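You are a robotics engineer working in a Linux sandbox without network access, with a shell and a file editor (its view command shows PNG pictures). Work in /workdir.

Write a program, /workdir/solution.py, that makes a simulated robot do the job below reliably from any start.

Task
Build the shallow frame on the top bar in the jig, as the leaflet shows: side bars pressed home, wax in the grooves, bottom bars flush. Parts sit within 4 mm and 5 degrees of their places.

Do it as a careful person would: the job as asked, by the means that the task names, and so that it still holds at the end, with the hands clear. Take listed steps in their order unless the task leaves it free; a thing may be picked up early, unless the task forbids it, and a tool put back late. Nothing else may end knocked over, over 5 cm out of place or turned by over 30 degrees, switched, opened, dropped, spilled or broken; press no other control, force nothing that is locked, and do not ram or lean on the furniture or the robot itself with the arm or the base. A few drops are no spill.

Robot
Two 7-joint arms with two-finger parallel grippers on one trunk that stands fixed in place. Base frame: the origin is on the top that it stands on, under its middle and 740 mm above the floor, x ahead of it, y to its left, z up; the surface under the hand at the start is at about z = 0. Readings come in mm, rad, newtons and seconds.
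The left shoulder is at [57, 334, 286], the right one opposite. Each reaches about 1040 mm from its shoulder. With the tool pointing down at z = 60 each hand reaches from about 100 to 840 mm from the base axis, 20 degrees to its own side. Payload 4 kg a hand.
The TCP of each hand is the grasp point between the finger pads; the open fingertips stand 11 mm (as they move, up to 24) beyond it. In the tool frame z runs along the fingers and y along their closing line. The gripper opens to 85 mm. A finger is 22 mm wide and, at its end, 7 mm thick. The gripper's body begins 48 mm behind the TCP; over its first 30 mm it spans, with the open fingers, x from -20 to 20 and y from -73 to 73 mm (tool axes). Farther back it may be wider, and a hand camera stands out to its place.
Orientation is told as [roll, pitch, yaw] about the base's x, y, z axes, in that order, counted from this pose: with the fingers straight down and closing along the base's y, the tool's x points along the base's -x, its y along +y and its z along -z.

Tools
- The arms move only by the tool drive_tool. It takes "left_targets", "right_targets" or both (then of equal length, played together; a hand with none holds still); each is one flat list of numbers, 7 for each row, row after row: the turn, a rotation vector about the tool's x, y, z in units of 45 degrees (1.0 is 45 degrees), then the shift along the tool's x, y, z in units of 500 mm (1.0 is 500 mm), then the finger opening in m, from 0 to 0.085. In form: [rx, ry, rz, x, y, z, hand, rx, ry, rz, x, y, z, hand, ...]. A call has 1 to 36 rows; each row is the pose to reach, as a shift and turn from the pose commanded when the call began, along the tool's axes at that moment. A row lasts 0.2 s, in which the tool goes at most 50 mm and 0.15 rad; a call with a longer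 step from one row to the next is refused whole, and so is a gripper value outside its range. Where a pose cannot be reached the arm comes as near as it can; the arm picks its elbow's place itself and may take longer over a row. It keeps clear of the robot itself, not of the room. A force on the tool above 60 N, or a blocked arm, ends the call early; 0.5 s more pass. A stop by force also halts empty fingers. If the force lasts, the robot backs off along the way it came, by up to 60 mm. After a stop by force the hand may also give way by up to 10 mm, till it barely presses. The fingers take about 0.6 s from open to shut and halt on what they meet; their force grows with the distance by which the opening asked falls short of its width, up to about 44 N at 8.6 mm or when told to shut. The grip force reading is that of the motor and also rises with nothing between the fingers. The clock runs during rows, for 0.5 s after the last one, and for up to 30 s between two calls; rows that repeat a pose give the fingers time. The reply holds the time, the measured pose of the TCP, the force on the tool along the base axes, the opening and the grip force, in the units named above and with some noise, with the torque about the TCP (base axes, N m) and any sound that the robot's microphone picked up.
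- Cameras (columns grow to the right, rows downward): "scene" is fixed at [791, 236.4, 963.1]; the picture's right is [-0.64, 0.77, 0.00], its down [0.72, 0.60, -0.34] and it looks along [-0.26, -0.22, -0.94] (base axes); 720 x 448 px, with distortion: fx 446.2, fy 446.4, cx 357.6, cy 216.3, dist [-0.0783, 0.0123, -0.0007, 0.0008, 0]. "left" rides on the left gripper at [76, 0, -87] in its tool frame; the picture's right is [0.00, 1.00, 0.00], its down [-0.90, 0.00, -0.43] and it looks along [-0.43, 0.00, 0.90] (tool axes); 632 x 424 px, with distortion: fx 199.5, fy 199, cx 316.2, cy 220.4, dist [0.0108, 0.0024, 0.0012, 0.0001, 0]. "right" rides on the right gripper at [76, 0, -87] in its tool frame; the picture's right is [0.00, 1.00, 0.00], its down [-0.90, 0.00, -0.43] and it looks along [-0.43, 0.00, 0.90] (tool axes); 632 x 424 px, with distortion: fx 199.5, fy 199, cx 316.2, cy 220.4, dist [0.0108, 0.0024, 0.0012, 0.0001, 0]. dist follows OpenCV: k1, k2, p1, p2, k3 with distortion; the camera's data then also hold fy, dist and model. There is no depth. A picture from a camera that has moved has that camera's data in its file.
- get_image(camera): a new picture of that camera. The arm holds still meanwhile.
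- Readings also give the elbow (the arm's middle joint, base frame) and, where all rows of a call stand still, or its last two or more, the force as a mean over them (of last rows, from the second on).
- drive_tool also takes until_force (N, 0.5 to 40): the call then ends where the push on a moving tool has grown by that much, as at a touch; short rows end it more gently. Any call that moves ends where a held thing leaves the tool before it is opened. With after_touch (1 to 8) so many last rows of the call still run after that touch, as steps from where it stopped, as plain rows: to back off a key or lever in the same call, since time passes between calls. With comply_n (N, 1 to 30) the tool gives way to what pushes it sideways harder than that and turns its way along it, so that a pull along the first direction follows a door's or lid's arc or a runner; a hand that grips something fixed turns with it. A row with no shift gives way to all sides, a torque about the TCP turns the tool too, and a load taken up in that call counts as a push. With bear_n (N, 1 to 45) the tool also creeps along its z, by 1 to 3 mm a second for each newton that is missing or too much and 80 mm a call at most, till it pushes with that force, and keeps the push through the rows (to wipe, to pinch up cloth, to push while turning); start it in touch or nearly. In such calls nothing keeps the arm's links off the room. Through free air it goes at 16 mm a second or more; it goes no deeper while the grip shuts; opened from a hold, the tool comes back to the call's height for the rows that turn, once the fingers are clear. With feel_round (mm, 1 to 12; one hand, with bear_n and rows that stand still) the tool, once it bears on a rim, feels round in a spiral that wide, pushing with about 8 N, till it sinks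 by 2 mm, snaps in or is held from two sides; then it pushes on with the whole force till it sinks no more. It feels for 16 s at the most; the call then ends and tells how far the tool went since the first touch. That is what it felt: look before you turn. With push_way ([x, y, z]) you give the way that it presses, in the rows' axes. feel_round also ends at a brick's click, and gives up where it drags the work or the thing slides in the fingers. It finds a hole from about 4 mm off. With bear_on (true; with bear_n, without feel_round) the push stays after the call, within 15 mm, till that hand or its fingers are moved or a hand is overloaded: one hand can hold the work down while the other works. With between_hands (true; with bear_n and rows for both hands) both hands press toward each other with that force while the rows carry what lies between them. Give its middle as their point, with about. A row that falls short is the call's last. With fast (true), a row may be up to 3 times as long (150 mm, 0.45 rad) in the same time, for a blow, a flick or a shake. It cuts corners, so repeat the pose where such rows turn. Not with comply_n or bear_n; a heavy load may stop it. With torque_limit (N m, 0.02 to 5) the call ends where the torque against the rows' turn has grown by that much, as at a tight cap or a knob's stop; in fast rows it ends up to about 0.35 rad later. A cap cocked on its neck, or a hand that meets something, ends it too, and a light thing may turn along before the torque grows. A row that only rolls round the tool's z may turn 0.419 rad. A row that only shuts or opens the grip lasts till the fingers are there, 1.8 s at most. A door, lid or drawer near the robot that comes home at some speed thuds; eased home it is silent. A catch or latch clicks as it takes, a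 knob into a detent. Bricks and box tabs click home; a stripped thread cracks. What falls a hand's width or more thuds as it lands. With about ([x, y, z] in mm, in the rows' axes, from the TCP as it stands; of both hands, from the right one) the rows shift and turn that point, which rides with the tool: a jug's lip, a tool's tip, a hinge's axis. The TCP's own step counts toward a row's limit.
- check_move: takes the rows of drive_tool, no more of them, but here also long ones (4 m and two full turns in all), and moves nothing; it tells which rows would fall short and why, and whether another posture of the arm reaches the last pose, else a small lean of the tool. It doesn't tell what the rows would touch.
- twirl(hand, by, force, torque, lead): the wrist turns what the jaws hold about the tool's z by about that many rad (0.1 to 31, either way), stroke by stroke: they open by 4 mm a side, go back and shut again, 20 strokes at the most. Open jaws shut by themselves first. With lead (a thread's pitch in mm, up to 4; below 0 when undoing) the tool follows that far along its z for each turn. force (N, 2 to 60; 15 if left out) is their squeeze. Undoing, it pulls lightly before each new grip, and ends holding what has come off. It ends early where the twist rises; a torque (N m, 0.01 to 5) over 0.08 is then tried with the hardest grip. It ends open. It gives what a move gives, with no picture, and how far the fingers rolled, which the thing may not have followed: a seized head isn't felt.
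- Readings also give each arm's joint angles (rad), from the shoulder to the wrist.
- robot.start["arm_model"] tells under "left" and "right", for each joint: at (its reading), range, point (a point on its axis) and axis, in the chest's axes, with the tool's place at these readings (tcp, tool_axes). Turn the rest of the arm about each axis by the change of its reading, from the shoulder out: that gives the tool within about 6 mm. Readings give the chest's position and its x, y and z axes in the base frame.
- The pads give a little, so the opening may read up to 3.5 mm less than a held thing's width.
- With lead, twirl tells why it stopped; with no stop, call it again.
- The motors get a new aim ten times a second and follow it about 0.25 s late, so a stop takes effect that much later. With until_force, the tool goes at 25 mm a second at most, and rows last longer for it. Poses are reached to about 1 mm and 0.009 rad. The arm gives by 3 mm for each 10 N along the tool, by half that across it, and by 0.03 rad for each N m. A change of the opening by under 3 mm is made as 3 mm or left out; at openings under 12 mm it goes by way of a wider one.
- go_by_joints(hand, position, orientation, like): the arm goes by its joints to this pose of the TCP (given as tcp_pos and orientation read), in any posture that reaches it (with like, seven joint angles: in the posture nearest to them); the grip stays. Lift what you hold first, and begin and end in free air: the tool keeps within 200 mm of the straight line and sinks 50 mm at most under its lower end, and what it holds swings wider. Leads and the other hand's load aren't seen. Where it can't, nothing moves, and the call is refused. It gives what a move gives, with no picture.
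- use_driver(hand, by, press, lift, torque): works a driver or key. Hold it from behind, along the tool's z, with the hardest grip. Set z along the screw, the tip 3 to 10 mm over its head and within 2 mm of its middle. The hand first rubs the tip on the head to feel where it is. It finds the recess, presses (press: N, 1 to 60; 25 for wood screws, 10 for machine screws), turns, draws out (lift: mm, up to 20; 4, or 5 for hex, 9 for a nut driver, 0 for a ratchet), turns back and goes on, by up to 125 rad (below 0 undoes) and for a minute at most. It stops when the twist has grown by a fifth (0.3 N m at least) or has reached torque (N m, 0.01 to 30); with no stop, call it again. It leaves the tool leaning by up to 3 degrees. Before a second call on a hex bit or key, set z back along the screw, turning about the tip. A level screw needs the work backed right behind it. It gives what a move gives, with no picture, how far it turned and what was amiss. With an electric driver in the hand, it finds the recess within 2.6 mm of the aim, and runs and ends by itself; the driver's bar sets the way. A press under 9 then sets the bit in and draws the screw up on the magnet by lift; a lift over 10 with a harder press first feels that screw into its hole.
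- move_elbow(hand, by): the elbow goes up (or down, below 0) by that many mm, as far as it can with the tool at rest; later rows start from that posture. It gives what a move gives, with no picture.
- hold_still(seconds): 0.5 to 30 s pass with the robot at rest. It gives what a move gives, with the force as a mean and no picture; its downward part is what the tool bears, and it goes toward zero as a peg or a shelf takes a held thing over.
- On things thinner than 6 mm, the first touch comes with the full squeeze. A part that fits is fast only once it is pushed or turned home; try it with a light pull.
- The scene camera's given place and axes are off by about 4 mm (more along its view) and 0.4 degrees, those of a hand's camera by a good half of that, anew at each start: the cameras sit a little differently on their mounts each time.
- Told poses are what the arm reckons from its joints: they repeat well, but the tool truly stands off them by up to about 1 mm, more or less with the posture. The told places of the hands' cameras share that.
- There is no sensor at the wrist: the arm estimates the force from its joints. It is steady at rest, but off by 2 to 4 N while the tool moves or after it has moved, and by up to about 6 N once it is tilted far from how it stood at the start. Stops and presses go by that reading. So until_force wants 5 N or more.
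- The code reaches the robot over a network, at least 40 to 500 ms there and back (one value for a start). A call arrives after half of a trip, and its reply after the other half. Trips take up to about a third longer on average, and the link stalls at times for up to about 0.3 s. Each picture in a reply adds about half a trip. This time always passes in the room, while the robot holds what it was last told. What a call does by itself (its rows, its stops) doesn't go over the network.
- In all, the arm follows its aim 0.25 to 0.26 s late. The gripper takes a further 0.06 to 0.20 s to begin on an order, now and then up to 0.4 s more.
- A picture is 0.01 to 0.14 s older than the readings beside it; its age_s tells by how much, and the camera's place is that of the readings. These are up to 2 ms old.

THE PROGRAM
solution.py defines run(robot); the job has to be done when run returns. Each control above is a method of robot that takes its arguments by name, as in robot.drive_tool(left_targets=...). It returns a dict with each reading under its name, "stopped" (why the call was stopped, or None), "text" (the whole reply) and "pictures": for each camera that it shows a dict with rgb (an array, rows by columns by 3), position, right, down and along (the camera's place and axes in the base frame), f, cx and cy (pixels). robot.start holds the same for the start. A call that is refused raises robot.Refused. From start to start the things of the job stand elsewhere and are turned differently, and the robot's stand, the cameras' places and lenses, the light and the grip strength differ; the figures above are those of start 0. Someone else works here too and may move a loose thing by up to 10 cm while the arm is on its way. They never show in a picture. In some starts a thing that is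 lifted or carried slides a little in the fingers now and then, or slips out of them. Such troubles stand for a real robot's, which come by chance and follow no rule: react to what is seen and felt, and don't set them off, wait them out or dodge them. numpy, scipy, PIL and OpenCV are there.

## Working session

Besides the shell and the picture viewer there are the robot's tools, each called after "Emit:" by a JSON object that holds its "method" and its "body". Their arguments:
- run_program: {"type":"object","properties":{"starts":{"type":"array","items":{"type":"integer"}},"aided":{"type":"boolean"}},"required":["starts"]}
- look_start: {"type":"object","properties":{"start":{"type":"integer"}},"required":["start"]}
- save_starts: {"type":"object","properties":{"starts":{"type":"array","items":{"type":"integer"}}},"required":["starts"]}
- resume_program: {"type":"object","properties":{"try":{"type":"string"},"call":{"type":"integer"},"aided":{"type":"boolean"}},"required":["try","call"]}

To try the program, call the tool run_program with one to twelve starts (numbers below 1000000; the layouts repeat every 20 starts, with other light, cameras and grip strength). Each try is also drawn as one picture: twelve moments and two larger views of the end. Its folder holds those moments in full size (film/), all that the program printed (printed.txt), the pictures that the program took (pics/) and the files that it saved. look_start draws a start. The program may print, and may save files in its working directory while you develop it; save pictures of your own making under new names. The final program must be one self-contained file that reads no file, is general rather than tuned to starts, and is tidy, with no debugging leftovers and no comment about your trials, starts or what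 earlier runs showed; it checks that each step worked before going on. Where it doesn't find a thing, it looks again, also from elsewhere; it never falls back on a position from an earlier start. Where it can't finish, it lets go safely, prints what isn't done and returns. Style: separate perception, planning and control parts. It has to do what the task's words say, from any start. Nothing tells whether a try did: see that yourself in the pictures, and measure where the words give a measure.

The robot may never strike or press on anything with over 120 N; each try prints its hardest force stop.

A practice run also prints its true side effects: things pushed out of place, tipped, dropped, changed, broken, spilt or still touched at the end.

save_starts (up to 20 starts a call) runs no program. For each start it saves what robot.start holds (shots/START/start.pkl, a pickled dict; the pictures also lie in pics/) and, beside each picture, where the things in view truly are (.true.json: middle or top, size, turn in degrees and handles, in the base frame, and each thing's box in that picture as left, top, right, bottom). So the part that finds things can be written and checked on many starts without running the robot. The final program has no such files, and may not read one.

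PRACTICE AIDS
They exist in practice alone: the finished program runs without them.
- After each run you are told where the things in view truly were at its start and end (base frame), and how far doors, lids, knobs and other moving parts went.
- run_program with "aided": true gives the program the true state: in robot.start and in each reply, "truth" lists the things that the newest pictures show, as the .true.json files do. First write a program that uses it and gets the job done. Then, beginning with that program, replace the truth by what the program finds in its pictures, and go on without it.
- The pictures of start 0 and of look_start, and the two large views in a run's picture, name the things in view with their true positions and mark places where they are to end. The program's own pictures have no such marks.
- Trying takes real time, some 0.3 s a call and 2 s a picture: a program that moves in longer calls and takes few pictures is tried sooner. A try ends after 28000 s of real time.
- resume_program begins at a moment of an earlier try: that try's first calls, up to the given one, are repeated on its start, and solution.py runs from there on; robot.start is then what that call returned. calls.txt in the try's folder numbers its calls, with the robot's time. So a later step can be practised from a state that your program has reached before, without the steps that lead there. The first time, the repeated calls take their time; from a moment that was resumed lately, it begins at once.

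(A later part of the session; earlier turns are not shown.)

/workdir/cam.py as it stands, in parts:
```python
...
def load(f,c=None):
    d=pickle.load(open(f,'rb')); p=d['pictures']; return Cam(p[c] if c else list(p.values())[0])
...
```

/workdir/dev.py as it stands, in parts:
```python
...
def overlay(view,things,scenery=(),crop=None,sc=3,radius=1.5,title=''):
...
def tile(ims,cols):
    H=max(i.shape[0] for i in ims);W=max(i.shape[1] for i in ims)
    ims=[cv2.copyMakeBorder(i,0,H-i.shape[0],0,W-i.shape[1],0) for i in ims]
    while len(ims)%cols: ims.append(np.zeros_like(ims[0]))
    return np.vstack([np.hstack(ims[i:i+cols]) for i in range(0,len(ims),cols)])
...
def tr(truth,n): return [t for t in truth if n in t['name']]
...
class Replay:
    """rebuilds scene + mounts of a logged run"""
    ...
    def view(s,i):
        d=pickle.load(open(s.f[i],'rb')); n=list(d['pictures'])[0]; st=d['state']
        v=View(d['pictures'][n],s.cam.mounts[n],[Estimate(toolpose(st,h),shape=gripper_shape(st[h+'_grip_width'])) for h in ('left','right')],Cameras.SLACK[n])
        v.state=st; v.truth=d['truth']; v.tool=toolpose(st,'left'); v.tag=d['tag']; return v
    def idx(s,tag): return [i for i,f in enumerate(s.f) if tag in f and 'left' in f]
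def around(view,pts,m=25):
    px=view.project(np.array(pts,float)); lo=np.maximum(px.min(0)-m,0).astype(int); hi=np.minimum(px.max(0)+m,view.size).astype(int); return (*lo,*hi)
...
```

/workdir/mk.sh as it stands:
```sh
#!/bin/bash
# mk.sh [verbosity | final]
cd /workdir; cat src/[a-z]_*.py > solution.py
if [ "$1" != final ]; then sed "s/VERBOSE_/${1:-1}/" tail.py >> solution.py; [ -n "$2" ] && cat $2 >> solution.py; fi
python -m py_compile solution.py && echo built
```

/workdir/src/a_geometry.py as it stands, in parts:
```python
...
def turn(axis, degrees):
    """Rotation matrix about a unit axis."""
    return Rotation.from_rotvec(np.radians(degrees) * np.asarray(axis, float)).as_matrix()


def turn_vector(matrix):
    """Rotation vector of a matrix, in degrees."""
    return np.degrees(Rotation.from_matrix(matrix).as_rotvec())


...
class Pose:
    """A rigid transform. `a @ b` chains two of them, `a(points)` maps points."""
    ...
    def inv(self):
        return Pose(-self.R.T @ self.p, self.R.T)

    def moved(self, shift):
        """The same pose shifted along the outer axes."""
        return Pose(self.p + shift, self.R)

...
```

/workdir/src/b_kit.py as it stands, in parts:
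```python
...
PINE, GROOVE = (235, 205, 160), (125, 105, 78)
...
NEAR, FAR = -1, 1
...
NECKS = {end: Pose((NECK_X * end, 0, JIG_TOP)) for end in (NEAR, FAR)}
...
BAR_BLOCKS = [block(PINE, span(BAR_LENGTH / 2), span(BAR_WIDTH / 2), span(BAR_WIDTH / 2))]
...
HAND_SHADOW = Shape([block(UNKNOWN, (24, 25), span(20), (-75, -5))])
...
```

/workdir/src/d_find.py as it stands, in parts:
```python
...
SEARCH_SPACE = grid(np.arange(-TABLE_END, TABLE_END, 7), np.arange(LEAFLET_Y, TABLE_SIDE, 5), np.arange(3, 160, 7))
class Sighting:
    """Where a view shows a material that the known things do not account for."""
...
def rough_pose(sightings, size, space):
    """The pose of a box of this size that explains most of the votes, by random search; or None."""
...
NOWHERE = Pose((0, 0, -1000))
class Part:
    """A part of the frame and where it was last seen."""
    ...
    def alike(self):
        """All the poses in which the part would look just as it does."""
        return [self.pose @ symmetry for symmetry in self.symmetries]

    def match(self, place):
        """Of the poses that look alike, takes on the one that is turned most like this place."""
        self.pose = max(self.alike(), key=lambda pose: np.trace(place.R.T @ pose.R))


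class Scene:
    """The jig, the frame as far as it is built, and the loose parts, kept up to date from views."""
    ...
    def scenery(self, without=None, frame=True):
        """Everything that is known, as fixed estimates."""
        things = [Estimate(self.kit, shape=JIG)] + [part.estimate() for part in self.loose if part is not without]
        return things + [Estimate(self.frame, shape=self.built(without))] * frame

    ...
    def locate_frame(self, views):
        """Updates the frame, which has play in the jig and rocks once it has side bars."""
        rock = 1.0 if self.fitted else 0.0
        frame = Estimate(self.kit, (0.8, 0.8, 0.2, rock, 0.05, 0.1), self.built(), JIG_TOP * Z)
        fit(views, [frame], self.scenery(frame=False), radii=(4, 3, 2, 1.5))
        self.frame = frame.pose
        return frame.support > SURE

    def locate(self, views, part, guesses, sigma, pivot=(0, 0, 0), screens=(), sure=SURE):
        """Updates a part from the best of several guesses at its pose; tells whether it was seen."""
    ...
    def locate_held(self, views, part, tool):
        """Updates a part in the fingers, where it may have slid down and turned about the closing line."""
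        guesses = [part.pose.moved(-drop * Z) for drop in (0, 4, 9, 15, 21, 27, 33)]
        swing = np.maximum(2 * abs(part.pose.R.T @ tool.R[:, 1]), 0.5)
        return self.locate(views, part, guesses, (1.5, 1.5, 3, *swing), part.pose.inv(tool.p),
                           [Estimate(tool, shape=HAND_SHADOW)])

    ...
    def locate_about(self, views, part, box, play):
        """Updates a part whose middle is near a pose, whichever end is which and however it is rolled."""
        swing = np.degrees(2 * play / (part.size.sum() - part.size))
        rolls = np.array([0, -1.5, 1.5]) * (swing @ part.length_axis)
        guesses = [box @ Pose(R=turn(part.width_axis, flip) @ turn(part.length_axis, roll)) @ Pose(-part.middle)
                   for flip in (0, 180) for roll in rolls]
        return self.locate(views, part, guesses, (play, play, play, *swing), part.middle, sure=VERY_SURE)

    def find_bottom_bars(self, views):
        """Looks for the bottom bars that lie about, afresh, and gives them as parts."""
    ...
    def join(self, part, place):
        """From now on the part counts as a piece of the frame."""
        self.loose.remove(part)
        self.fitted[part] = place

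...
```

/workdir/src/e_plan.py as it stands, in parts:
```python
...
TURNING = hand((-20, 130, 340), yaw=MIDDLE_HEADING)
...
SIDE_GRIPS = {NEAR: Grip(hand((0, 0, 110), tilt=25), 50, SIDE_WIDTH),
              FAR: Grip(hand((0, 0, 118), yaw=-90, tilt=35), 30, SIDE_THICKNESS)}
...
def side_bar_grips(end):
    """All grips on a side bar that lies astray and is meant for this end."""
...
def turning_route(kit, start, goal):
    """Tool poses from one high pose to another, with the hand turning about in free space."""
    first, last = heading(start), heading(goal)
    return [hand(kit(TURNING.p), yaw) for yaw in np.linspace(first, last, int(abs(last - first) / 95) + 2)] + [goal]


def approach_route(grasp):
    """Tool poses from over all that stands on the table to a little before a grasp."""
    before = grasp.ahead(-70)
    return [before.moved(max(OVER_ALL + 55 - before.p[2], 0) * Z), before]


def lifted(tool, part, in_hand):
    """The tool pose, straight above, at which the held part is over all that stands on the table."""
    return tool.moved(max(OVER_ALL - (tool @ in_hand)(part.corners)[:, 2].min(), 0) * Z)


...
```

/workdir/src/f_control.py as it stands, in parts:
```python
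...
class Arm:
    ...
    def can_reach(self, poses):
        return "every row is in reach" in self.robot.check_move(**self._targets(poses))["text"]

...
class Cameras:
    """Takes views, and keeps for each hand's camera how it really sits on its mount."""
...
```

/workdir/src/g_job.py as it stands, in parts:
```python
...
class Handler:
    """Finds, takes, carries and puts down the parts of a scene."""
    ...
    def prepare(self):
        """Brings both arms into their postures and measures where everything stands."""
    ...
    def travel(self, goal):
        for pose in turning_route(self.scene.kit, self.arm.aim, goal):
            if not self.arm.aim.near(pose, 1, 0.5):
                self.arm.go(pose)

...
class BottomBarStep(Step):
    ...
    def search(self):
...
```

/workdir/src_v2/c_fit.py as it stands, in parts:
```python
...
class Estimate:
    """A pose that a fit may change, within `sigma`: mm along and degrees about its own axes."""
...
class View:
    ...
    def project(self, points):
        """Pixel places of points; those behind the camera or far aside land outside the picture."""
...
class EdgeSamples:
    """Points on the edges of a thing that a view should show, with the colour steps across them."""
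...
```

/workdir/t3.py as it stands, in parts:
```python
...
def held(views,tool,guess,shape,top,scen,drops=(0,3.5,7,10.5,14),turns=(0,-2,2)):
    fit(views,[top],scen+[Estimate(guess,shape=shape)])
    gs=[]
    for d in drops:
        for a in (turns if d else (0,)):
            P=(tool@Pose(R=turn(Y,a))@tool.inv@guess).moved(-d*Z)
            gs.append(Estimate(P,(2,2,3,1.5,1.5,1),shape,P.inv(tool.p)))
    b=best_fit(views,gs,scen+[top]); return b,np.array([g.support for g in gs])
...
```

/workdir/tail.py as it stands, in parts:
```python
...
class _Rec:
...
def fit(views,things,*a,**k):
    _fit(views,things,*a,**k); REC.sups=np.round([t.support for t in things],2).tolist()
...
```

```bash
cd /workdir; grep -E "survey|locate_held" runs/032_start44/log.txt | cut -c1-200 | head -8; cat > t16.py <<'EOF'
from dev import *
import sys
r=Replay(sys.argv[1]); sc=r.scene
print('kit',sc.kit.p,[ (k,m.pose.p,turn_vector(m.pose.R)) for k,m in r.cam.mounts.items()])
i=r.idx('measure_held')[int(sys.argv[2])]; vs=[r.view(i),r.view(i+1)]
sc.join(sc.side_bars[NEAR],NECKS[FAR]); p=sc.side_bars[FAR]
print(sc.locate_frame(vs)); p.pose=vs[0].tool@SIDE_GRIPS[FAR].in_hand; pred=p.pose
print('pred',p.pose([0,0,70]),tr(vs[0].truth,'side'))
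sc.locate_held(vs,p,vs[0].tool); print('fit',p.pose([0,0,70]),turn_vector(p.pose.R))
ims=[]
for pose in (p.pose,pred):
  for v in vs:
    e=Estimate(pose,shape=p.shape); S=sc.scenery(without=p)+[Estimate(vs[0].tool,shape=HAND_SHADOW)]
    fit([v],[e],S,radii=(1.5,),cameras=False)
    c=around(v,pose(p.corners),15); ims.append(overlay(v,[e],S,c,sc=max(2,int(480/max(c[2]-c[0],c[3]-c[1]))),title='%.2f'%e.support))
cv2.imwrite('v/a.png',tile(ims,4))
EOF
rm -f v/a.png; python t16.py 032_start44 1
```

```text
29#14 survey -> True [580.   32.6   0. ] [0.0, 0.0, 0.17] [0.94, 0.96, 0.78, 0.8]
45#25 locate_held -> True side bar sup 0.91 centre [752.4  59.5 121.7] rel [172.2  25.9  51.6] [-0.26, -0.03, -0.05] | [753.0, 57.0, 121.0] y0.0 t0 z[51.0, 191.0]
77#53 locate_held -> True side bar sup 0.85 centre [405.9  56.6 118. ] rel [-173.5   21.6   48.1] [-2.47, -0.09, -0.17] | [406.0, 56.0, 122.0] y-180.0 t0 z[52.0, 192.0]
85#61 locate_held -> True side bar sup 0.85 centre [406.   56.1 119.7] rel [-173.5   22.2   49.7] [-1.78, -0.05, -0.1] | [406.0, 55.0, 126.0] y-180.0 t3 z[56.0, 196.0]
178#116 locate_held -> True side bar sup 0.93 centre [406.3  56.2 121.7] rel [-175.4   25.3   51.8] [1.12, 0.76, -0.1] | [406.0, 56.0, 122.0] y0.0 t1 z[52.0, 192.0]
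289#191 locate_held -> True wax sheet sup 0.91 centre [559.1  -5.  237. ] rel [-21.3 -37.4 174.9] [0.08, -0.21, 0.02] | [559.0, -6.0, 237.0] y-180.0 t0 z[175.0, 299.0]
294#196 locate_held -> True wax sheet sup 0.86 centre [580.4  32.5 203.6] rel [  0.1   0.1 141.6] [-0.2, -0.17, 0.14] | [581.0, 31.0, 204.0] y-180.0 t0 z[141.0, 266.0]
321#217 locate_held -> True bottom bar sup 0.98 centre [558.6  93.5 179.3] rel [-21.7  61.4 179. ] [0.04, 0.04, 0.11] | [559.0, 93.0, 180.0] y-180.0 t90 z[175.0, 184.0]
kit [580.    32.64   0.  ] [('left', array([ 1.79,  3.38, -0.81]), array([-0.02,  0.02,  0.02])), ('right', array([ 0.76, -1.13,  1.46]), array([-0.  , -0.06,  0.16]))]
True
pred [405.4   55.79 121.8 ] [{'name': 'frame side bar', 'centre': [405.0, 56.0, 122.0], 'size': [9.0, 34.0, 140.0], 'yaw': -180.0, 'tilt': 0, 'foot_top_z': [52.0, 191.0]}, {'name': 'frame side bar', 'centre': [753.0, 32.0, 84.0], 'size': [9.0, 34.0, 140.0], 'yaw': 0.0, 'tilt': 0, 'foot_top_z': [15.0, 154.0]}]
fit [405.99  56.63 118.01] [-2.26 -0.13 -0.06]
```

View /workdir/v/a.png

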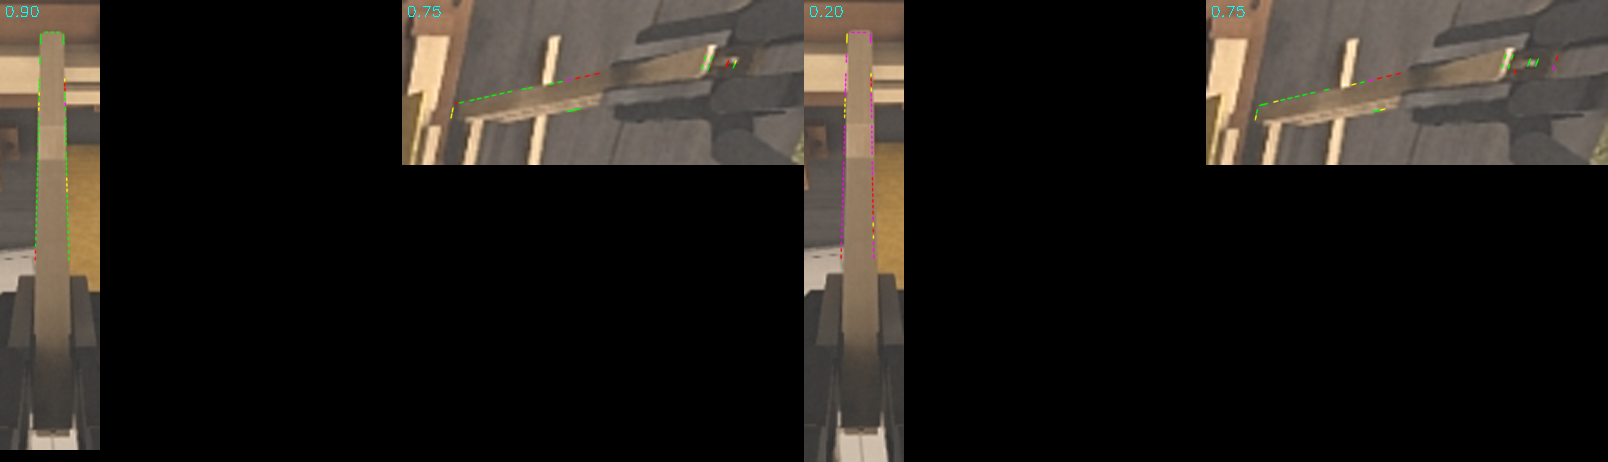

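```bash
cd /workdir; cat > t17.py <<'EOF'
import glob,re,numpy as np,sys
np.set_printoptions(precision=1,suppress=True,linewidth=170)
rows=[]
for f in sorted(sum([glob.glob('runs/%s_*/log.txt'%a) for a in sys.argv[1:]],[])):
    for l in open(f):
        m=re.search(r'locate_held -> True side bar sup (\S+) centre \[(.*?)\] rel \[(.*?)\] \[(.*?)\] \| \[(.*?)\] y(\S+) t(\d+)',l)
        if m:
            c=np.array(m[2].split(),float); rel=np.array(m[3].split(),float); rv=np.array(m[4].split(','),float); t=np.array(m[5].split(','),float)
            rows.append((f.split('/')[1],l.split()[0],np.sign(rel[0]),float(m[1]),c-t,rv,int(m[7]),rel[2]))
for e in (-1,1):
    R=[r for r in rows if r[2]==e]; E=np.array([r[4] for r in R]); print('end',e,len(R),'sd',E.std(0),'mean',E.mean(0))
    for r in R:
        if abs(r[4][2])>1.4 or abs(np.linalg.norm(r[5][:2])-r[6])>1.3 or abs(r[7]-52)>2: print('  ',r[0],r[1],r[3],r[4],r[5],'t',r[6],'z',r[7])
EOF
python t17.py 02[4-9] 03
```

```text
end -1 31 sd [0.9 0.8 3.1] mean [-0.2  0.2  0.3]
   024_start0 75#52 0.68 [0.1 1.8 0.2] [ 0.   0.  -0.4] t 0 z 47.1
   024_start1 88#52 0.7 [ 0.2 -0.7  0.4] [ 0.1 -0.3  0.6] t 0 z 48.5
   024_start10 77#49 0.76 [-0.2  0.2  0.4] [-0.1  0.2  0.7] t 0 z 46.7
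   024_start11 78#53 0.59 [ 0.6  0.5 16.5] [ 0.9  1.8 -0.4] t 2 z 40.8
   024_start11 84#59 0.7 [ 0.1 -0.3  1.1] [ 3.3 -0.4  0.3] t 3 z 33.5
   024_start12 76#51 0.74 [ 0.8  0.5 -1. ] [-1.9  0.1  0. ] t 2 z 42.1
   024_start3 76#52 0.73 [-2.   1.2  2.1] [ 1.4  0.2 -1. ] t 1 z 48.2
   024_start3 84#60 0.61 [-1.6  1.3  1.1] [ 0.2 -0.2  0.5] t 2 z 47.2
   024_start4 69#52 0.71 [ 0.4  0.5 -0.3] [-0.3  0.3 -0. ] t 0 z 47.8
   024_start6 84#53 0.82 [0.7 0.  1. ] [0.2 0.  0. ] t 0 z 49.0
   024_start7 99#67 0.7 [-0.7  0.3  0.8] [0.5 0.  0.1] t 1 z 45.0
   024_start8 69#52 0.73 [ 0.3 -0.2 -0.5] [-1.1  0.3  0.3] t 0 z 47.8
   024_start9 72#50 0.71 [-1.2  0.3  0. ] [ 0.3 -0.1 -0.5] t 0 z 47.0
   025_start10 81#50 0.58 [-1.  -0.2 -1. ] [-0.3  0.3  0.3] t 0 z 47.1
   025_start2 76#52 0.69 [-2.6  0.8  0.5] [-0.3  0.1  0. ] t 0 z 47.7
   025_start9 81#51 0.64 [ 0.2 -2.5 -0.4] [-0.1 -0.2 -0.1] t 0 z 45.5
   028_start1 89#52 0.89 [ 0.6  0.3 -2.7] [-2.5 -0.   0.4] t 0 z 49.5
   028_start20 69#52 0.79 [ 1.5 -1.2 -1. ] [-1.4  0.2  0. ] t 1 z 49.0
   028_start23 85#49 0.84 [-0.9 -0.5 -1.2] [-1.9  0.2  0.3] t 1 z 49.0
   028_start24 74#51 0.82 [-0.6  0.8  0.2] [-1.4  0.2 -0.4] t 1 z 46.9
   028_start25 82#51 0.79 [ 0.1  0.3 -1.4] [-1.   0.2  0.1] t 0 z 48.7
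   028_start26 73#51 0.89 [-0.4  0.7 -0.5] [-1.   0.1  0.1] t 0 z 49.2
   028_start31 82#48 0.89 [-0.5  0.2  0. ] [-0.7  0.2 -1. ] t 0 z 48.9
   028_start31 93#56 0.89 [-1.   0.   0.5] [ 0.2  0.1 -0.3] t 1 z 49.3
   028_start32 81#50 0.83 [0.2 0.2 1.2] [-0.2  0.3  0.1] t 1 z 47.3
   028_start32 88#56 0.85 [ 0.5  0.5 -0.4] [ 0.7 -0.3  0.5] t 1 z 34.6
   028_start34 77#50 0.88 [-0.8  0.7 -2.5] [-1.5  0.5  0.6] t 0 z 48.9
   028_start38 74#49 0.92 [ 0.2  1.  -1.8] [-1.9 -0.   0.4] t 1 z 45.4
end 1 68 sd [0.7 0.9 3.9] mean [-0.3  0.7  1.2]
   024_start0 42#25 0.74 [-0.7  1.9  0.5] [-0.  -0.2 -0.1] t 0 z 48.4
   024_start1 49#25 0.69 [-0.9 -0.8  0. ] [-0.2 -2.2  0.6] t 2 z 35.9
   024_start10 46#25 0.72 [-0.6  1.3  1. ] [ 0.3 -1.  -1.1] t 0 z 48.1
   024_start11 43#25 0.67 [0.  1.4 0.1] [-0.1 -0.9 -0.7] t 1 z 40.1
   024_start12 44#25 0.74 [0.9 0.9 0.5] [ 0.1 -1.6 -0.2] t 1 z 44.7
   024_start3 43#25 0.75 [-2.5 -0.1  1.3] [-0.1 -1.3  0.3] t 0 z 48.3
   024_start4 40#25 0.77 [-0.2  1.2  0.5] [-0.  -1.1 -0.5] t 0 z 48.6
   024_start6 47#25 0.77 [-0.5  0.8  0. ] [-0.1 -1.2 -0.4] t 0 z 46.1
   024_start7 54#31 0.47 [-1.3 -0.3 26.6] [-0.7  0.4 -0.5] t 1 z 56.7
   024_start7 60#37 0.46 [-0.8 -0.5 18.7] [ 0.8  0.2 -0.6] t 1 z 44.7
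   024_start7 67#43 0.57 [-1.  -0.3  1.4] [-0.2 -0.2 -0.4] t 0 z 30.4
   024_start8 40#25 0.67 [ 0.6 -0.2  1.2] [ 0.2 -1.6 -0.4] t 3 z 48.2
   024_start9 42#25 0.78 [-1.4  0.2  0.3] [ 0.3 -1.6  0.1] t 1 z 48.3
   025_start10 47#25 0.76 [-0.3  0.2  0.5] [-0.3 -0.7 -0.1] t 0 z 48.4
   025_start12 44#25 0.73 [-0.1  1.   0.6] [ 0.  -2.1 -0.5] t 2 z 43.7
   025_start2 44#26 0.77 [-1.   1.8 -0.1] [ 0.  -1.3  0.2] t 1 z 44.9
   025_start9 46#25 0.84 [-1.6 -0.5 -0.5] [ 0.5 -1.1  0. ] t 0 z 48.6
   026_start1 86#52 0.84 [ 0.2 -0.5  0. ] [-0.  -0.   0.1] t 0 z 60.0
   026_start10 46#25 0.91 [-0.5  1.4  0.8] [-0.  -0.4 -0.1] t 0 z 54.9
   026_start10 76#49 0.82 [-0.6  1.4  0.8] [-0.1  0.3  0.1] t 0 z 59.9
   026_start13 44#25 0.93 [0.3 0.  0.1] [-0.2 -0.6  0.1] t 0 z 54.1
   026_start13 75#50 0.89 [0.9 0.9 1.3] [-0.6  0.1  0. ] t 1 z 61.4
   026_start13 85#58 0.82 [1.2 0.6 0.8] [ 0.5 -0.   0.3] t 0 z 60.1
   026_start14 45#25 0.9 [ 0.5 -0.2  1.1] [-0.4 -0.3 -0.5] t 0 z 55.2
   026_start14 78#51 0.85 [ 0.3 -0.2 -0.5] [-0.5  0.1  0.3] t 0 z 59.6
   026_start15 72#52 0.93 [-0.7  0.6  0.3] [ 0.1 -0.   0.4] t 0 z 61.2
   026_start16 53#25 0.96 [0.1 0.1 0.3] [-0.  -0.2 -0.1] t 0 z 54.3
   026_start16 93#52 0.97 [-0.5  0.1  0.4] [0.3 0.1 0.3] t 0 z 60.3
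   026_start16 106#60 0.88 [0.5 0.5 0.9] [-0.6 -0.  -0.1] t 1 z 60.9
   026_start16 119#68 0.95 [0.5 0.1 0.5] [0.2 0.  0.2] t 0 z 60.5
   026_start17 43#25 0.96 [-0.4  0.5  0.3] [-0.3 -0.6  0.1] t 0 z 54.2
   026_start17 70#49 0.92 [-0.2  1.8  0.2] [0.6 0.3 0.3] t 0 z 60.3
   026_start17 79#57 0.89 [-0.3  1.9  1.5] [ 0.5 -0.1  0.3] t 0 z 61.5
   026_start17 88#65 0.91 [0.5 1.7 0.2] [ 0.7 -0.2  0.2] t 0 z 59.3
   026_start18 70#49 0.81 [0.7 3.9 2.8] [-0.8  0.3  0.1] t 0 z 61.6
   026_start19 88#52 0.87 [0.6 0.9 1.2] [ 0.7 -0.1  0.4] t 0 z 60.3
   026_start2 76#53 0.94 [0.8 1.4 2.7] [-0.3  0.3  0.2] t 1 z 58.9
   026_start2 87#61 0.91 [0.4 1.8 0.9] [-0.6  0.1  0.1] t 1 z 59.1
   026_start3 45#25 0.91 [-1.3  0.8  1.9] [-0.2 -0.2 -0. ] t 0 z 55.8
   026_start3 77#52 0.9 [0.2 1.8 1.4] [0.5 0.2 0.1] t 0 z 61.6
   026_start9 43#25 0.98 [-0.9 -0.1  0.9] [ 0.2 -0.5  0.1] t 1 z 55.9
   026_start9 74#50 0.91 [-0.7  0.   0.5] [0.1 0.  0.4] t 0 z 58.6
   026_start9 84#58 0.86 [ 0.1  0.3 -0.1] [-0.1 -0.2  0. ] t 0 z 59.9
   028_start20 40#25 0.95 [ 1.2 -0.6 -0.9] [-0.3 -2.5  0.6] t 2 z 47.2
   028_start23 50#25 0.94 [-0.6 -0.2 -0.4] [-0.4 -0.6 -0.2] t 0 z 48.7
   028_start24 42#25 0.87 [-0.2  2.3  0.3] [-0.3 -3.6 -0.7] t 4 z 44.1
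```

```bash
cd /workdir; nproc; cat > t18.py <<'EOF'
# builds a cache of held-side-bar cases
from dev import *
from multiprocessing import Pool
def one(run):
    try: r=Replay(run)
    except Exception as e: return []
    sc=r.scene; out=[]
    for i in r.idx('measure_held'):
        v=r.view(i); w=v.state['left_grip_width']; t=min(tr(v.truth,'side'),key=lambda t:np.linalg.norm(np.array(t['centre'])-v.tool.p))
        if np.linalg.norm(np.array(t['centre'])-v.tool.p)>70 or any('look_around' in f for f in r.f[:i]): continue
        end=FAR if v.tool.p[0]>sc.kit.p[0] else NEAR
        out.append(dict(run=run,i=i,end=end,truth=t,kit=(sc.kit.p,sc.kit.R),mounts={k:(m.pose.p,m.pose.R) for k,m in r.cam.mounts.items()},
            bars=[(b.pose.p,b.pose.R) for b in sc.loose if b.blocks is BAR_BLOCKS],wax=(sc.wax.pose.p,sc.wax.pose.R),top=tr(r.sv[0].truth,'top')[0]['centre']))
    return out
if __name__=='__main__':
    runs=[d.split('/')[1] for d in sorted(glob.glob('runs/028_*')+glob.glob('runs/03[1-9]_*')+glob.glob('runs/027_*'))]
    with Pool(4) as P: R=sum(P.map(one,runs),[])
    pickle.dump(R,open('held.pk','wb')); print(len(R),sum(c['end']==NEAR for c in R))
EOF
time OMP_NUM_THREADS=1 python t18.py
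```

```text
2
50 24
real	0m58.073s
user	1m49.925s
sys	0m1.565s
```

```bash
cd /workdir; cat > held.py <<'EOF'
from dev import *
import dev
CASES=pickle.load(open('/workdir/held.pk','rb'))
class Case:
    def __init__(s,c):
        s.c=c; s.f=sorted(glob.glob('/workdir/runs/%s/[0-9]*.pkl'%c['run'])); s.cam=Cameras(None,()); s.cam.mounts={k:Estimate(Pose(*v)) for k,v in c['mounts'].items()}
        s.vs=[Replay.view(s,c['i']),Replay.view(s,c['i']+1)]; sc=s.sc=Scene(Pose(*c['kit'])); sc.wax.pose=Pose(*c['wax'])
        sc.loose+=[Part('bottom bar',BAR_BLOCKS,Pose(*b)) for b in c['bars']]
        e=c['end']
        if e==NEAR: sc.join(sc.side_bars[NEAR],NECKS[FAR])
        s.p=sc.side_bars[-e]; s.tool=s.vs[0].tool; sc.locate_frame(s.vs); s.pred=s.tool@SIDE_GRIPS[-e].in_hand; s.p.pose=s.pred
        t=c['truth']; s.true=np.array(t['centre'])-np.array(c['top'])*[1,1,0]; s.tilt=t['tilt']; s.tz=sum(t['foot_top_z'])/2*2/3+t['centre'][2]/3
    def err(s):
        c=s.p.pose([0,0,70]); rv=turn_vector(s.p.pose.R) ; tl=np.degrees(np.arccos(min(1,s.p.pose.R[2,2])))
        up=s.p.pose.R[:,2]
        return np.r_[(c-s.sc.frame.p)[:2]-s.true[:2],c[2]-s.tz,-np.degrees(up[1]),np.degrees(up[0]),s.tilt,s.pred([0,0,70])[2]-s.tz]
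EOF
cat > t19.py <<'EOF'
from held import *
for c in CASES:
    if c['end']!=NEAR: continue
    k=Case(c); k.sc.locate_held(k.vs,k.p,k.tool); E=k.err()
    # width bias seen by the left camera
    e=Estimate(k.p.pose,shape=k.p.shape); print(c['run'],c['i'],E)
EOF
time OMP_NUM_THREADS=1 python t19.py
```

```text
028_start1 13 [ 0.19  0.54 -3.33 -2.5  -0.06  0.   -0.13]
028_start20 13 [ 0.49 -1.04  0.08 -0.51  0.22  1.    2.  ]
028_start23 13 [-0.4   0.36 -0.76 -1.37  0.14  1.    2.6 ]
028_start24 13 [ 0.18 -1.12  0.1  -1.19  0.16  1.    4.5 ]
028_start25 13 [ 0.57 -0.35 -0.2  -0.05  0.22  0.    1.3 ]
028_start26 13 [ 1.15 -0.04 -0.55 -0.7   0.14  0.    1.9 ]
028_start27 13 [ 0.18 -1.47 -0.16  0.24  0.18  0.    0.4 ]
028_start28 13 [ 0.1  -0.52 -0.29 -0.33  0.07  0.   -0.4 ]
028_start31 13 [ 0.39  0.02 -0.01 -0.38  0.19  0.    2.6 ]
028_start31 15 [-0.62  0.06 -0.35 -0.25  0.03  1.    5.5 ]
028_start32 13 [-0.1  -0.56 -0.09 -1.06  0.18  1.    5.1 ]
028_start32 15 [ 0.43 -0.29 -1.97 -0.28 -0.34  1.   21.63]
028_start34 13 [-0.75 -0.39 -0.64 -0.08  0.39  0.    0.6 ]
028_start38 13 [ 0.31 -0.07 -1.42 -1.56 -0.07  1.    4.5 ]
031_start12 13 [-1.38  0.48 -2.12 -1.05  0.04  0.   -1.2 ]
031_start18 13 [ 0.12 -0.2  -0.09 -0.2   0.47  0.    0.9 ]
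031_start2 13 [ 0.13 -0.05 -0.38 -0.94  0.13  1.    4.3 ]
031_start3 13 [-0.08  3.22 -2.89 -0.69  0.02  0.    2.7 ]
031_start31 15 [ 0.75  0.28 -0.36 -0.12  0.02  0.    0.73]
031_start34 13 [-0.41  0.7  -0.52 -0.58  0.37  1.    0.6 ]
032_start44 13 [ 1.21 -0.33 -3.66 -2.26 -0.13  0.    0.13]
032_start44 15 [ 0.19 -0.75 -0.8   2.37 -0.12  2.    0.03]
032_start46 13 [-0.45 -0.43 -0.86 -0.43 -0.05  0.    0.37]
032_start47 13 [ 0.26 -0.09 -0.32 -0.56  0.19  0.    0.5 ]
real	0m13.408s
user	0m13.018s
sys	0m0.082s
```

```bash
cd /workdir; cat > t20.py <<'EOF'
from held import *
ims=[]
for c in CASES:
    if c['end']!=NEAR or (c['run'],c['i']) not in [('028_start1',13),('032_start44',13),('031_start3',13),('031_start18',13)]: continue
    k=Case(c); p=k.p; pose=k.pred.moved(((k.tz-k.pred([0,0,70])[2])*Z))
    S=k.sc.scenery(without=p)+[Estimate(k.tool,shape=HAND_SHADOW)]
    e=Estimate(pose,(1.5,0.1,0.1,0.1,0.5,0.5),p.shape,pose.inv(k.tool.p)); fit(k.vs,[e],S,cameras=False)
    for v in k.vs:
        g=EdgeSamples(v,[e]+S,0); off,st=g.match(1.5); _,px,ac,_=g.locate(); w=e.pose(g.local)
        print(c['run'],len(off),[(tuple(g.local[g.edge==n].mean(0).round().astype(int).tolist()),int((g.edge==n).sum()),round(float(np.median(off[g.edge==n]*np.sign(ac[g.edge==n]@[1,1.]))),2)) for n in np.unique(g.edge)])
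    v=k.vs[1]; cr=around(v,e.pose(p.corners),12); im=overlay(v,[e],S,cr,sc=6,title=c['run']); ims.append(im)
cv2.imwrite('v/a.png',tile(ims,2))
EOF
rm -f v/a.png; python t20.py
```

```text
028_start1 73 [((-4, 17, 3), 2, -0.06), ((0, 17, 1), 3, 0.57), ((4, 17, 3), 2, -0.62), ((-4, 17, 32), 11, 0.06), ((4, 17, 36), 9, -0.49), ((-4, 16, 56), 6, -0.11), ((4, 16, 56), 6, 0.02), ((-4, 14, 81), 17, 0.0), ((4, 14, 81), 17, -0.05)]
028_start1 31 [((0, -2, 140), 2, -0.43), ((0, 2, 140), 2, -0.36), ((2, 3, 132), 1, -0.8), ((2, 10, 132), 1, -0.25), ((0, 11, 140), 2, -1.5), ((-4, -17, 5), 2, 0.03), ((0, -17, 1), 2, -0.51), ((-4, -17, 30), 6, 0.26), ((-4, -16, 56), 3, 0.39), ((-4, -14, 80), 6, 0.57), ((0, -11, 140), 2, -0.45), ((0, -14, 140), 2, -0.48)]
031_start18 75 [((-4, 17, 4), 3, 0.28), ((0, 17, 1), 3, 1.5), ((4, 17, 4), 3, -0.97), ((-4, 17, 33), 11, 0.02), ((4, 17, 37), 9, -0.48), ((-4, 16, 56), 6, 0.15), ((4, 16, 56), 6, 0.05), ((-4, 14, 81), 17, -0.01), ((4, 14, 81), 17, -0.03)]
031_start18 33 [((0, -2, 140), 2, -1.5), ((0, 2, 140), 2, -1.5), ((4, 17, 41), 2, -0.09), ((4, 16, 56), 3, 0.01), ((-2, 11, 140), 1, -1.5), ((-4, -17, 5), 2, 0.04), ((0, -17, 1), 2, -1.26), ((-4, -17, 30), 6, -0.02), ((-4, -16, 56), 3, -0.06), ((-4, -14, 80), 6, -0.3), ((0, -11, 140), 2, -1.5), ((0, -14, 140), 2, -1.5)]
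031_start3 80 [((-4, 17, 5), 4, -0.52), ((0, 17, 1), 3, 0.9), ((4, 17, 5), 4, -0.36), ((-4, 17, 33), 12, 0.47), ((4, 17, 36), 7, -0.06), ((-4, 16, 56), 6, 0.38), ((4, 16, 56), 6, -0.26), ((-4, 14, 83), 19, 0.37), ((4, 14, 83), 19, -0.41)]
031_start3 38 [((0, -2, 140), 1, -0.9), ((0, 2, 140), 2, -1.5), ((2, 2, 136), 2, 1.03), ((4, 17, 35), 4, -0.35), ((4, 16, 56), 3, -0.52), ((2, 3, 132), 1, -1.5), ((2, 10, 132), 1, -1.5), ((-4, -17, 5), 2, -0.18), ((0, -17, 1), 2, 0.7), ((-4, -17, 30), 6, -0.41), ((-4, -16, 56), 3, -0.27), ((-4, -14, 80), 6, -0.61), ((2, -11, 140), 1, -0.54), ((0, -14, 140), 2, -0.48), ((4, -10, 136), 2, 0.1)]
032_start44 75 [((-4, 17, 4), 3, -0.18), ((0, 17, 1), 3, -1.03), ((4, 17, 4), 3, 0.08), ((-4, 17, 33), 10, -0.09), ((4, 17, 37), 8, 0.11), ((-4, 16, 56), 6, -0.1), ((4, 16, 56), 6, 0.08), ((-4, 14, 82), 18, -0.07), ((4, 14, 82), 18, 0.24)]
032_start44 30 [((0, -2, 140), 2, 0.38), ((0, 2, 140), 2, -0.14), ((4, 17, 43), 1, -0.23), ((4, 16, 56), 3, -0.08), ((-2, 11, 140), 1, -1.36), ((-4, -17, 5), 2, -0.11), ((0, -17, 1), 2, -0.36), ((-4, -17, 30), 6, -0.05), ((-4, -16, 52), 1, -0.15), ((-4, -14, 80), 6, -0.49), ((0, -11, 140), 2, -0.16), ((0, -14, 140), 2, -0.02)]
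```

View /workdir/v/a.png

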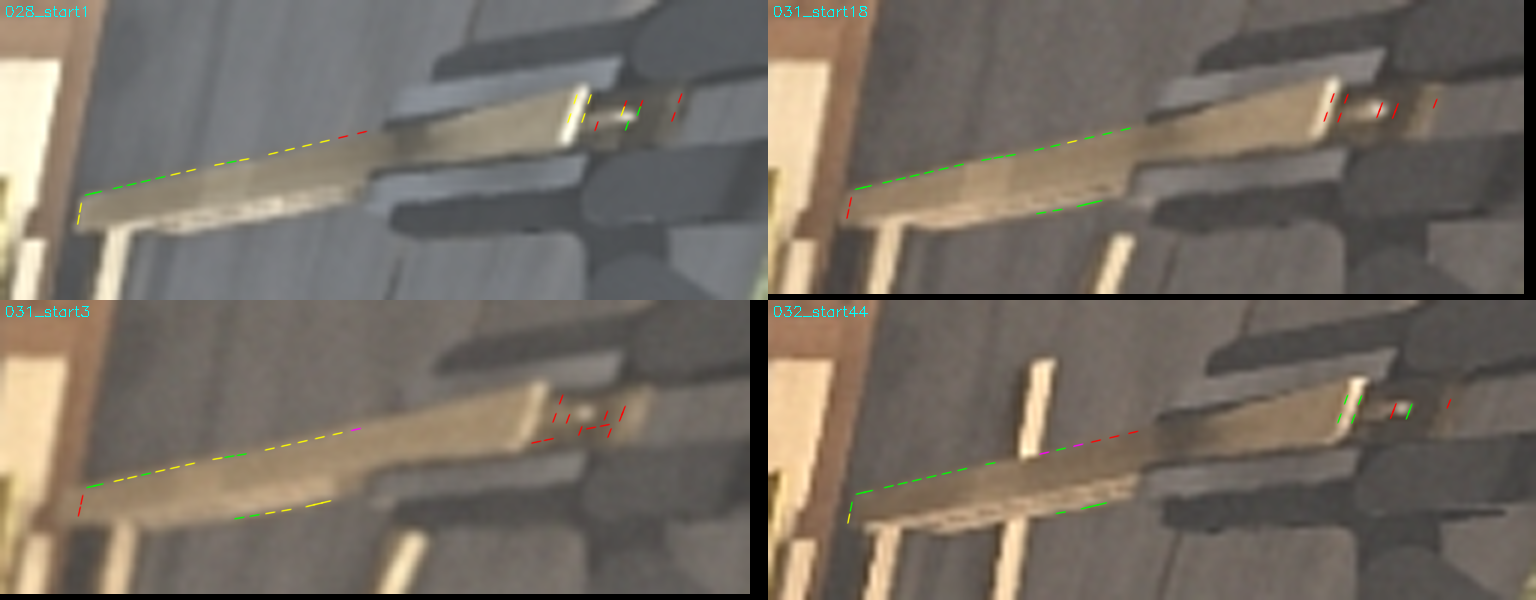

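```bash
cd /workdir; cat > t21.py <<'EOF'
from dev import *
import sys
r=Replay(sys.argv[1]); sc=r.scene; i0=int(sys.argv[2]); vs=[r.view(i) for i in range(i0,i0+6)]
p=sc.side_bars[NEAR]; p.pose=NOWHERE
print([sc.kit.inv(b.pose.p) for b in sc.find_bottom_bars(vs[:2])])
S=[Sighting(v,sc.scenery(without=p),PINE,sc.kit) for v in vs]
box=rough_pose(S,p.size,sc.kit(SEARCH_SPACE)); print(box.p,box.R,[t for v in vs[:1] for t in tr(v.truth,'side')])
print(sc.locate_about(vs,p,box,2.5),p.pose.p)
ims=[]
for v,s in zip(vs,S):
    im=v.rgb[:,:,::-1].copy(); m=cv2.resize((s.vote>0.3).astype(np.uint8),tuple(int(x) for x in v.size)); cv2.drawContours(im,cv2.findContours(m,cv2.RETR_LIST,cv2.CHAIN_APPROX_NONE)[0],-1,(0,255,0),1)
    for q in v.project(box(p.corners-p.middle)): cv2.circle(im,tuple(int(x) for x in q),1,(0,0,255),-1)
    ims.append(cv2.resize(im,None,fx=.8,fy=.8))
cv2.imwrite('v/a.png',tile(ims,3))
EOF
rm -f v/a.png; python t21.py 032_start54 20
```

```text
[array([ 0.11, 43.03, 17.61]), array([ 41.33, 127.53,   3.24]), array([-25.91,  -3.95,  35.73])]
[487.06 242.92  12.39] [[ 0.03  0.02  1.  ]
 [ 0.86 -0.51 -0.01]
 [ 0.51  0.86 -0.03]] [{'name': 'frame side bar', 'centre': [715.0, -35.0, 78.0], 'size': [9.0, 34.0, 140.0], 'yaw': -90.0, 'tilt': 0, 'foot_top_z': [8.0, 148.0]}, {'name': 'frame side bar', 'centre': [490.0, 246.0, 5.0], 'size': [9.0, 34.0, 140.0], 'yaw': -147.0, 'tilt': 90, 'foot_top_z': [0.0, 9.0]}]
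False [    0.     0. -1000.]
```

View /workdir/v/a.png

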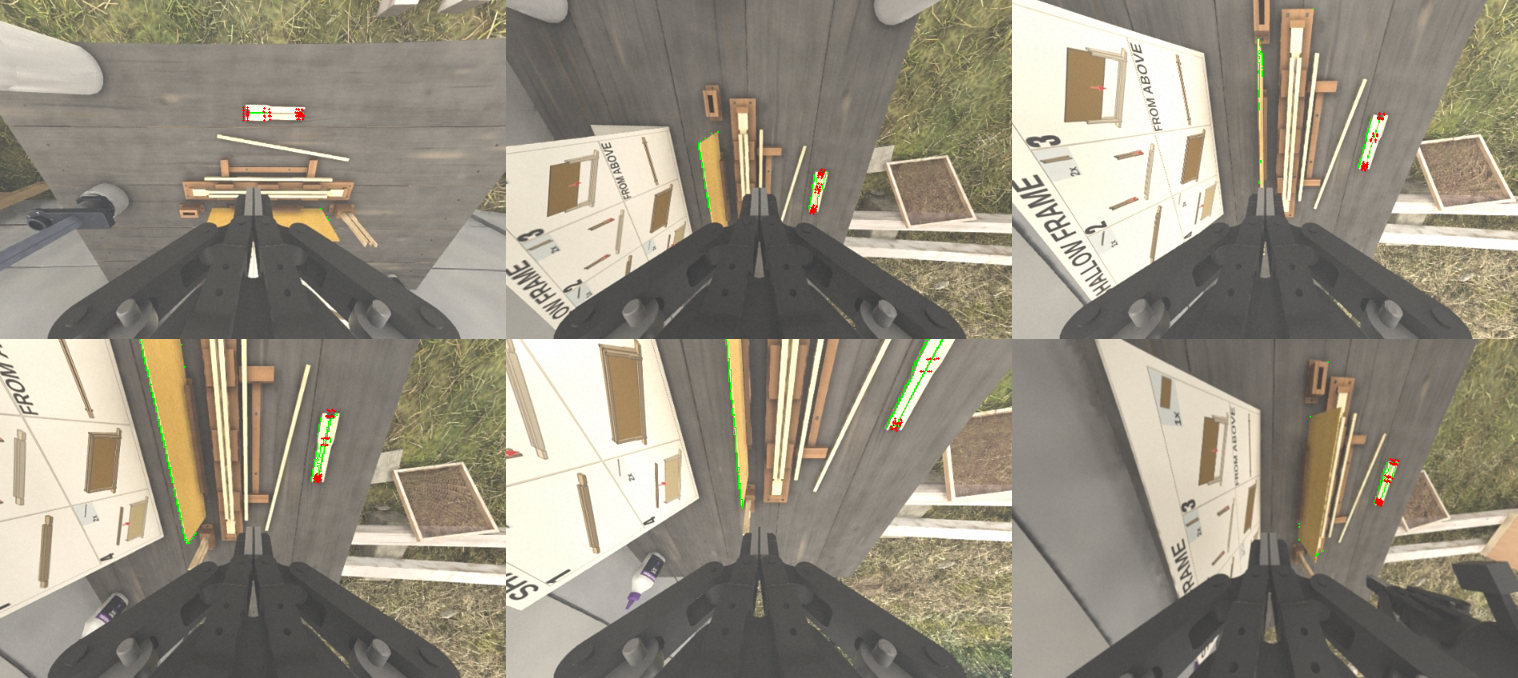

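```bash
cd /workdir; cat > x_reach.py <<'EOF'

def run(robot):
    global REC; REC=_Rec(robot); h=Handler(REC); h.prepare(); kit=h.scene.kit; h.travel(kit@TURNING)
    part=h.scene.side_bars[NEAR]
    G=[g for g in side_bar_grips(FAR) if g.direct and g.width==28 and g.cost<=1.01]
    print([round(g.cost,1) for g in G])
    for x,y in ((-200,200),(-60,200),(60,200)):
        line=[]
        for az in (15,30,45,60,75,90,105,135,165,195):
            place=kit@Pose((x,y,4.5),turn(Z,az)@turn(Y,90))@Pose((0,0,-70))
            part.pose=place; s=''
            for g in G:
                pl=min(part.alike(),key=lambda p:(p@g.pose).R[2,2]); grasp=pl@g.pose
                above,before=approach_route(grasp)
                s+='+' if h.arm.can_reach(turning_route(kit,h.arm.aim,above)+[before,grasp,lifted(grasp,part,g.in_hand)]) else '.'
            line.append('%d:%s'%(az,s))
        print(x,y,' '.join(line))
EOF
./mk.sh 0 x_reach.py
```

```text
built
```

Emit:
{"method": "run_program", "body": {"starts": [0,12], "aided": true}}

```text
start 0: the program ran to its end; ended at 43 s after 106 calls; force stops 0; side effects: none; picture: runs/033_start0/film.png
truly, at the start (base frame, mm): wax foundation sheet middle [580.0, -37.0, 70.0], turned 180.0 degrees; frame bottom bar middle [623.0, 159.0, 4.0], turned 170.0 degrees; frame bottom bar middle [579.0, 78.0, 18.0], turned -177.0 degrees; frame side bar middle [815.0, -35.0, 78.0], turned -90.0 degrees; frame side bar middle [345.0, -35.0, 78.0], turned -90.0 degrees; leaflet middle [491.0, -237.0, 133.0], turned 177.0 degrees; frame top bar middle [580.0, 32.0, 23.0], turned 180.0 degrees
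truly, at the end (base frame, mm): wax foundation sheet middle [580.0, -37.0, 70.0], turned 180.0 degrees; frame bottom bar middle [623.0, 159.0, 4.0], turned 170.0 degrees; frame bottom bar middle [579.0, 78.0, 18.0], turned -177.0 degrees; frame side bar middle [815.0, -35.0, 78.0], turned -90.0 degrees; frame side bar middle [345.0, -35.0, 78.0], turned -90.0 degrees; leaflet middle [491.0, -237.0, 133.0], turned 177.0 degrees; frame top bar middle [580.0, 32.0, 23.0], turned 180.0 degrees
[1.0, 0.0, 1.0]
-200 200 15:..+ 30:.++ 45:+++ 60:+++ 75:+++ 90:+++ 105:+++ 135:... 165:... 195:...
-60 200 15:... 30:... 45:... 60:.++ 75:+++ 90:+++ 105:+++ 135:+++ 165:... 195:..+
60 200 15:... 30:... 45:... 60:... 75:.++ 90:+++ 105:+++ 135:+++ 165:..+ 195:+++

start 12: the program ran to its end; ended at 50 s after 106 calls; force stops 0; side effects: none; picture: runs/033_start12/film.png
truly, at the start (base frame, mm): wax foundation sheet middle [480.0, -37.0, 70.0], turned 180.0 degrees; frame bottom bar middle [452.0, 164.0, 4.0], turned 171.0 degrees; frame bottom bar middle [480.0, 77.0, 18.0], turned 180.0 degrees; frame side bar middle [715.0, -35.0, 78.0], turned -90.0 degrees; frame side bar middle [245.0, -35.0, 78.0], turned -90.0 degrees; leaflet middle [418.0, -263.0, 133.0], turned 159.0 degrees; frame top bar middle [480.0, 32.0, 23.0], turned 180.0 degrees
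truly, at the end (base frame, mm): wax foundation sheet middle [480.0, -37.0, 70.0], turned 180.0 degrees; frame bottom bar middle [452.0, 164.0, 4.0], turned 171.0 degrees; frame bottom bar middle [480.0, 77.0, 18.0], turned 180.0 degrees; frame side bar middle [715.0, -35.0, 78.0], turned -90.0 degrees; frame side bar middle [245.0, -35.0, 78.0], turned -90.0 degrees; leaflet middle [418.0, -263.0, 133.0], turned 159.0 degrees; frame top bar middle [480.0, 32.0, 23.0], turned 180.0 degrees
[1.0, 0.0, 1.0]
-200 200 15:+++ 30:+++ 45:+++ 60:+++ 75:+++ 90:+++ 105:++. 135:... 165:... 195:...
-60 200 15:... 30:..+ 45:+++ 60:+++ 75:+++ 90:+++ 105:+++ 135:... 165:... 195:...
60 200 15:... 30:... 45:... 60:.++ 75:+++ 90:+++ 105:+++ 135:+++ 165:... 195:.++
```

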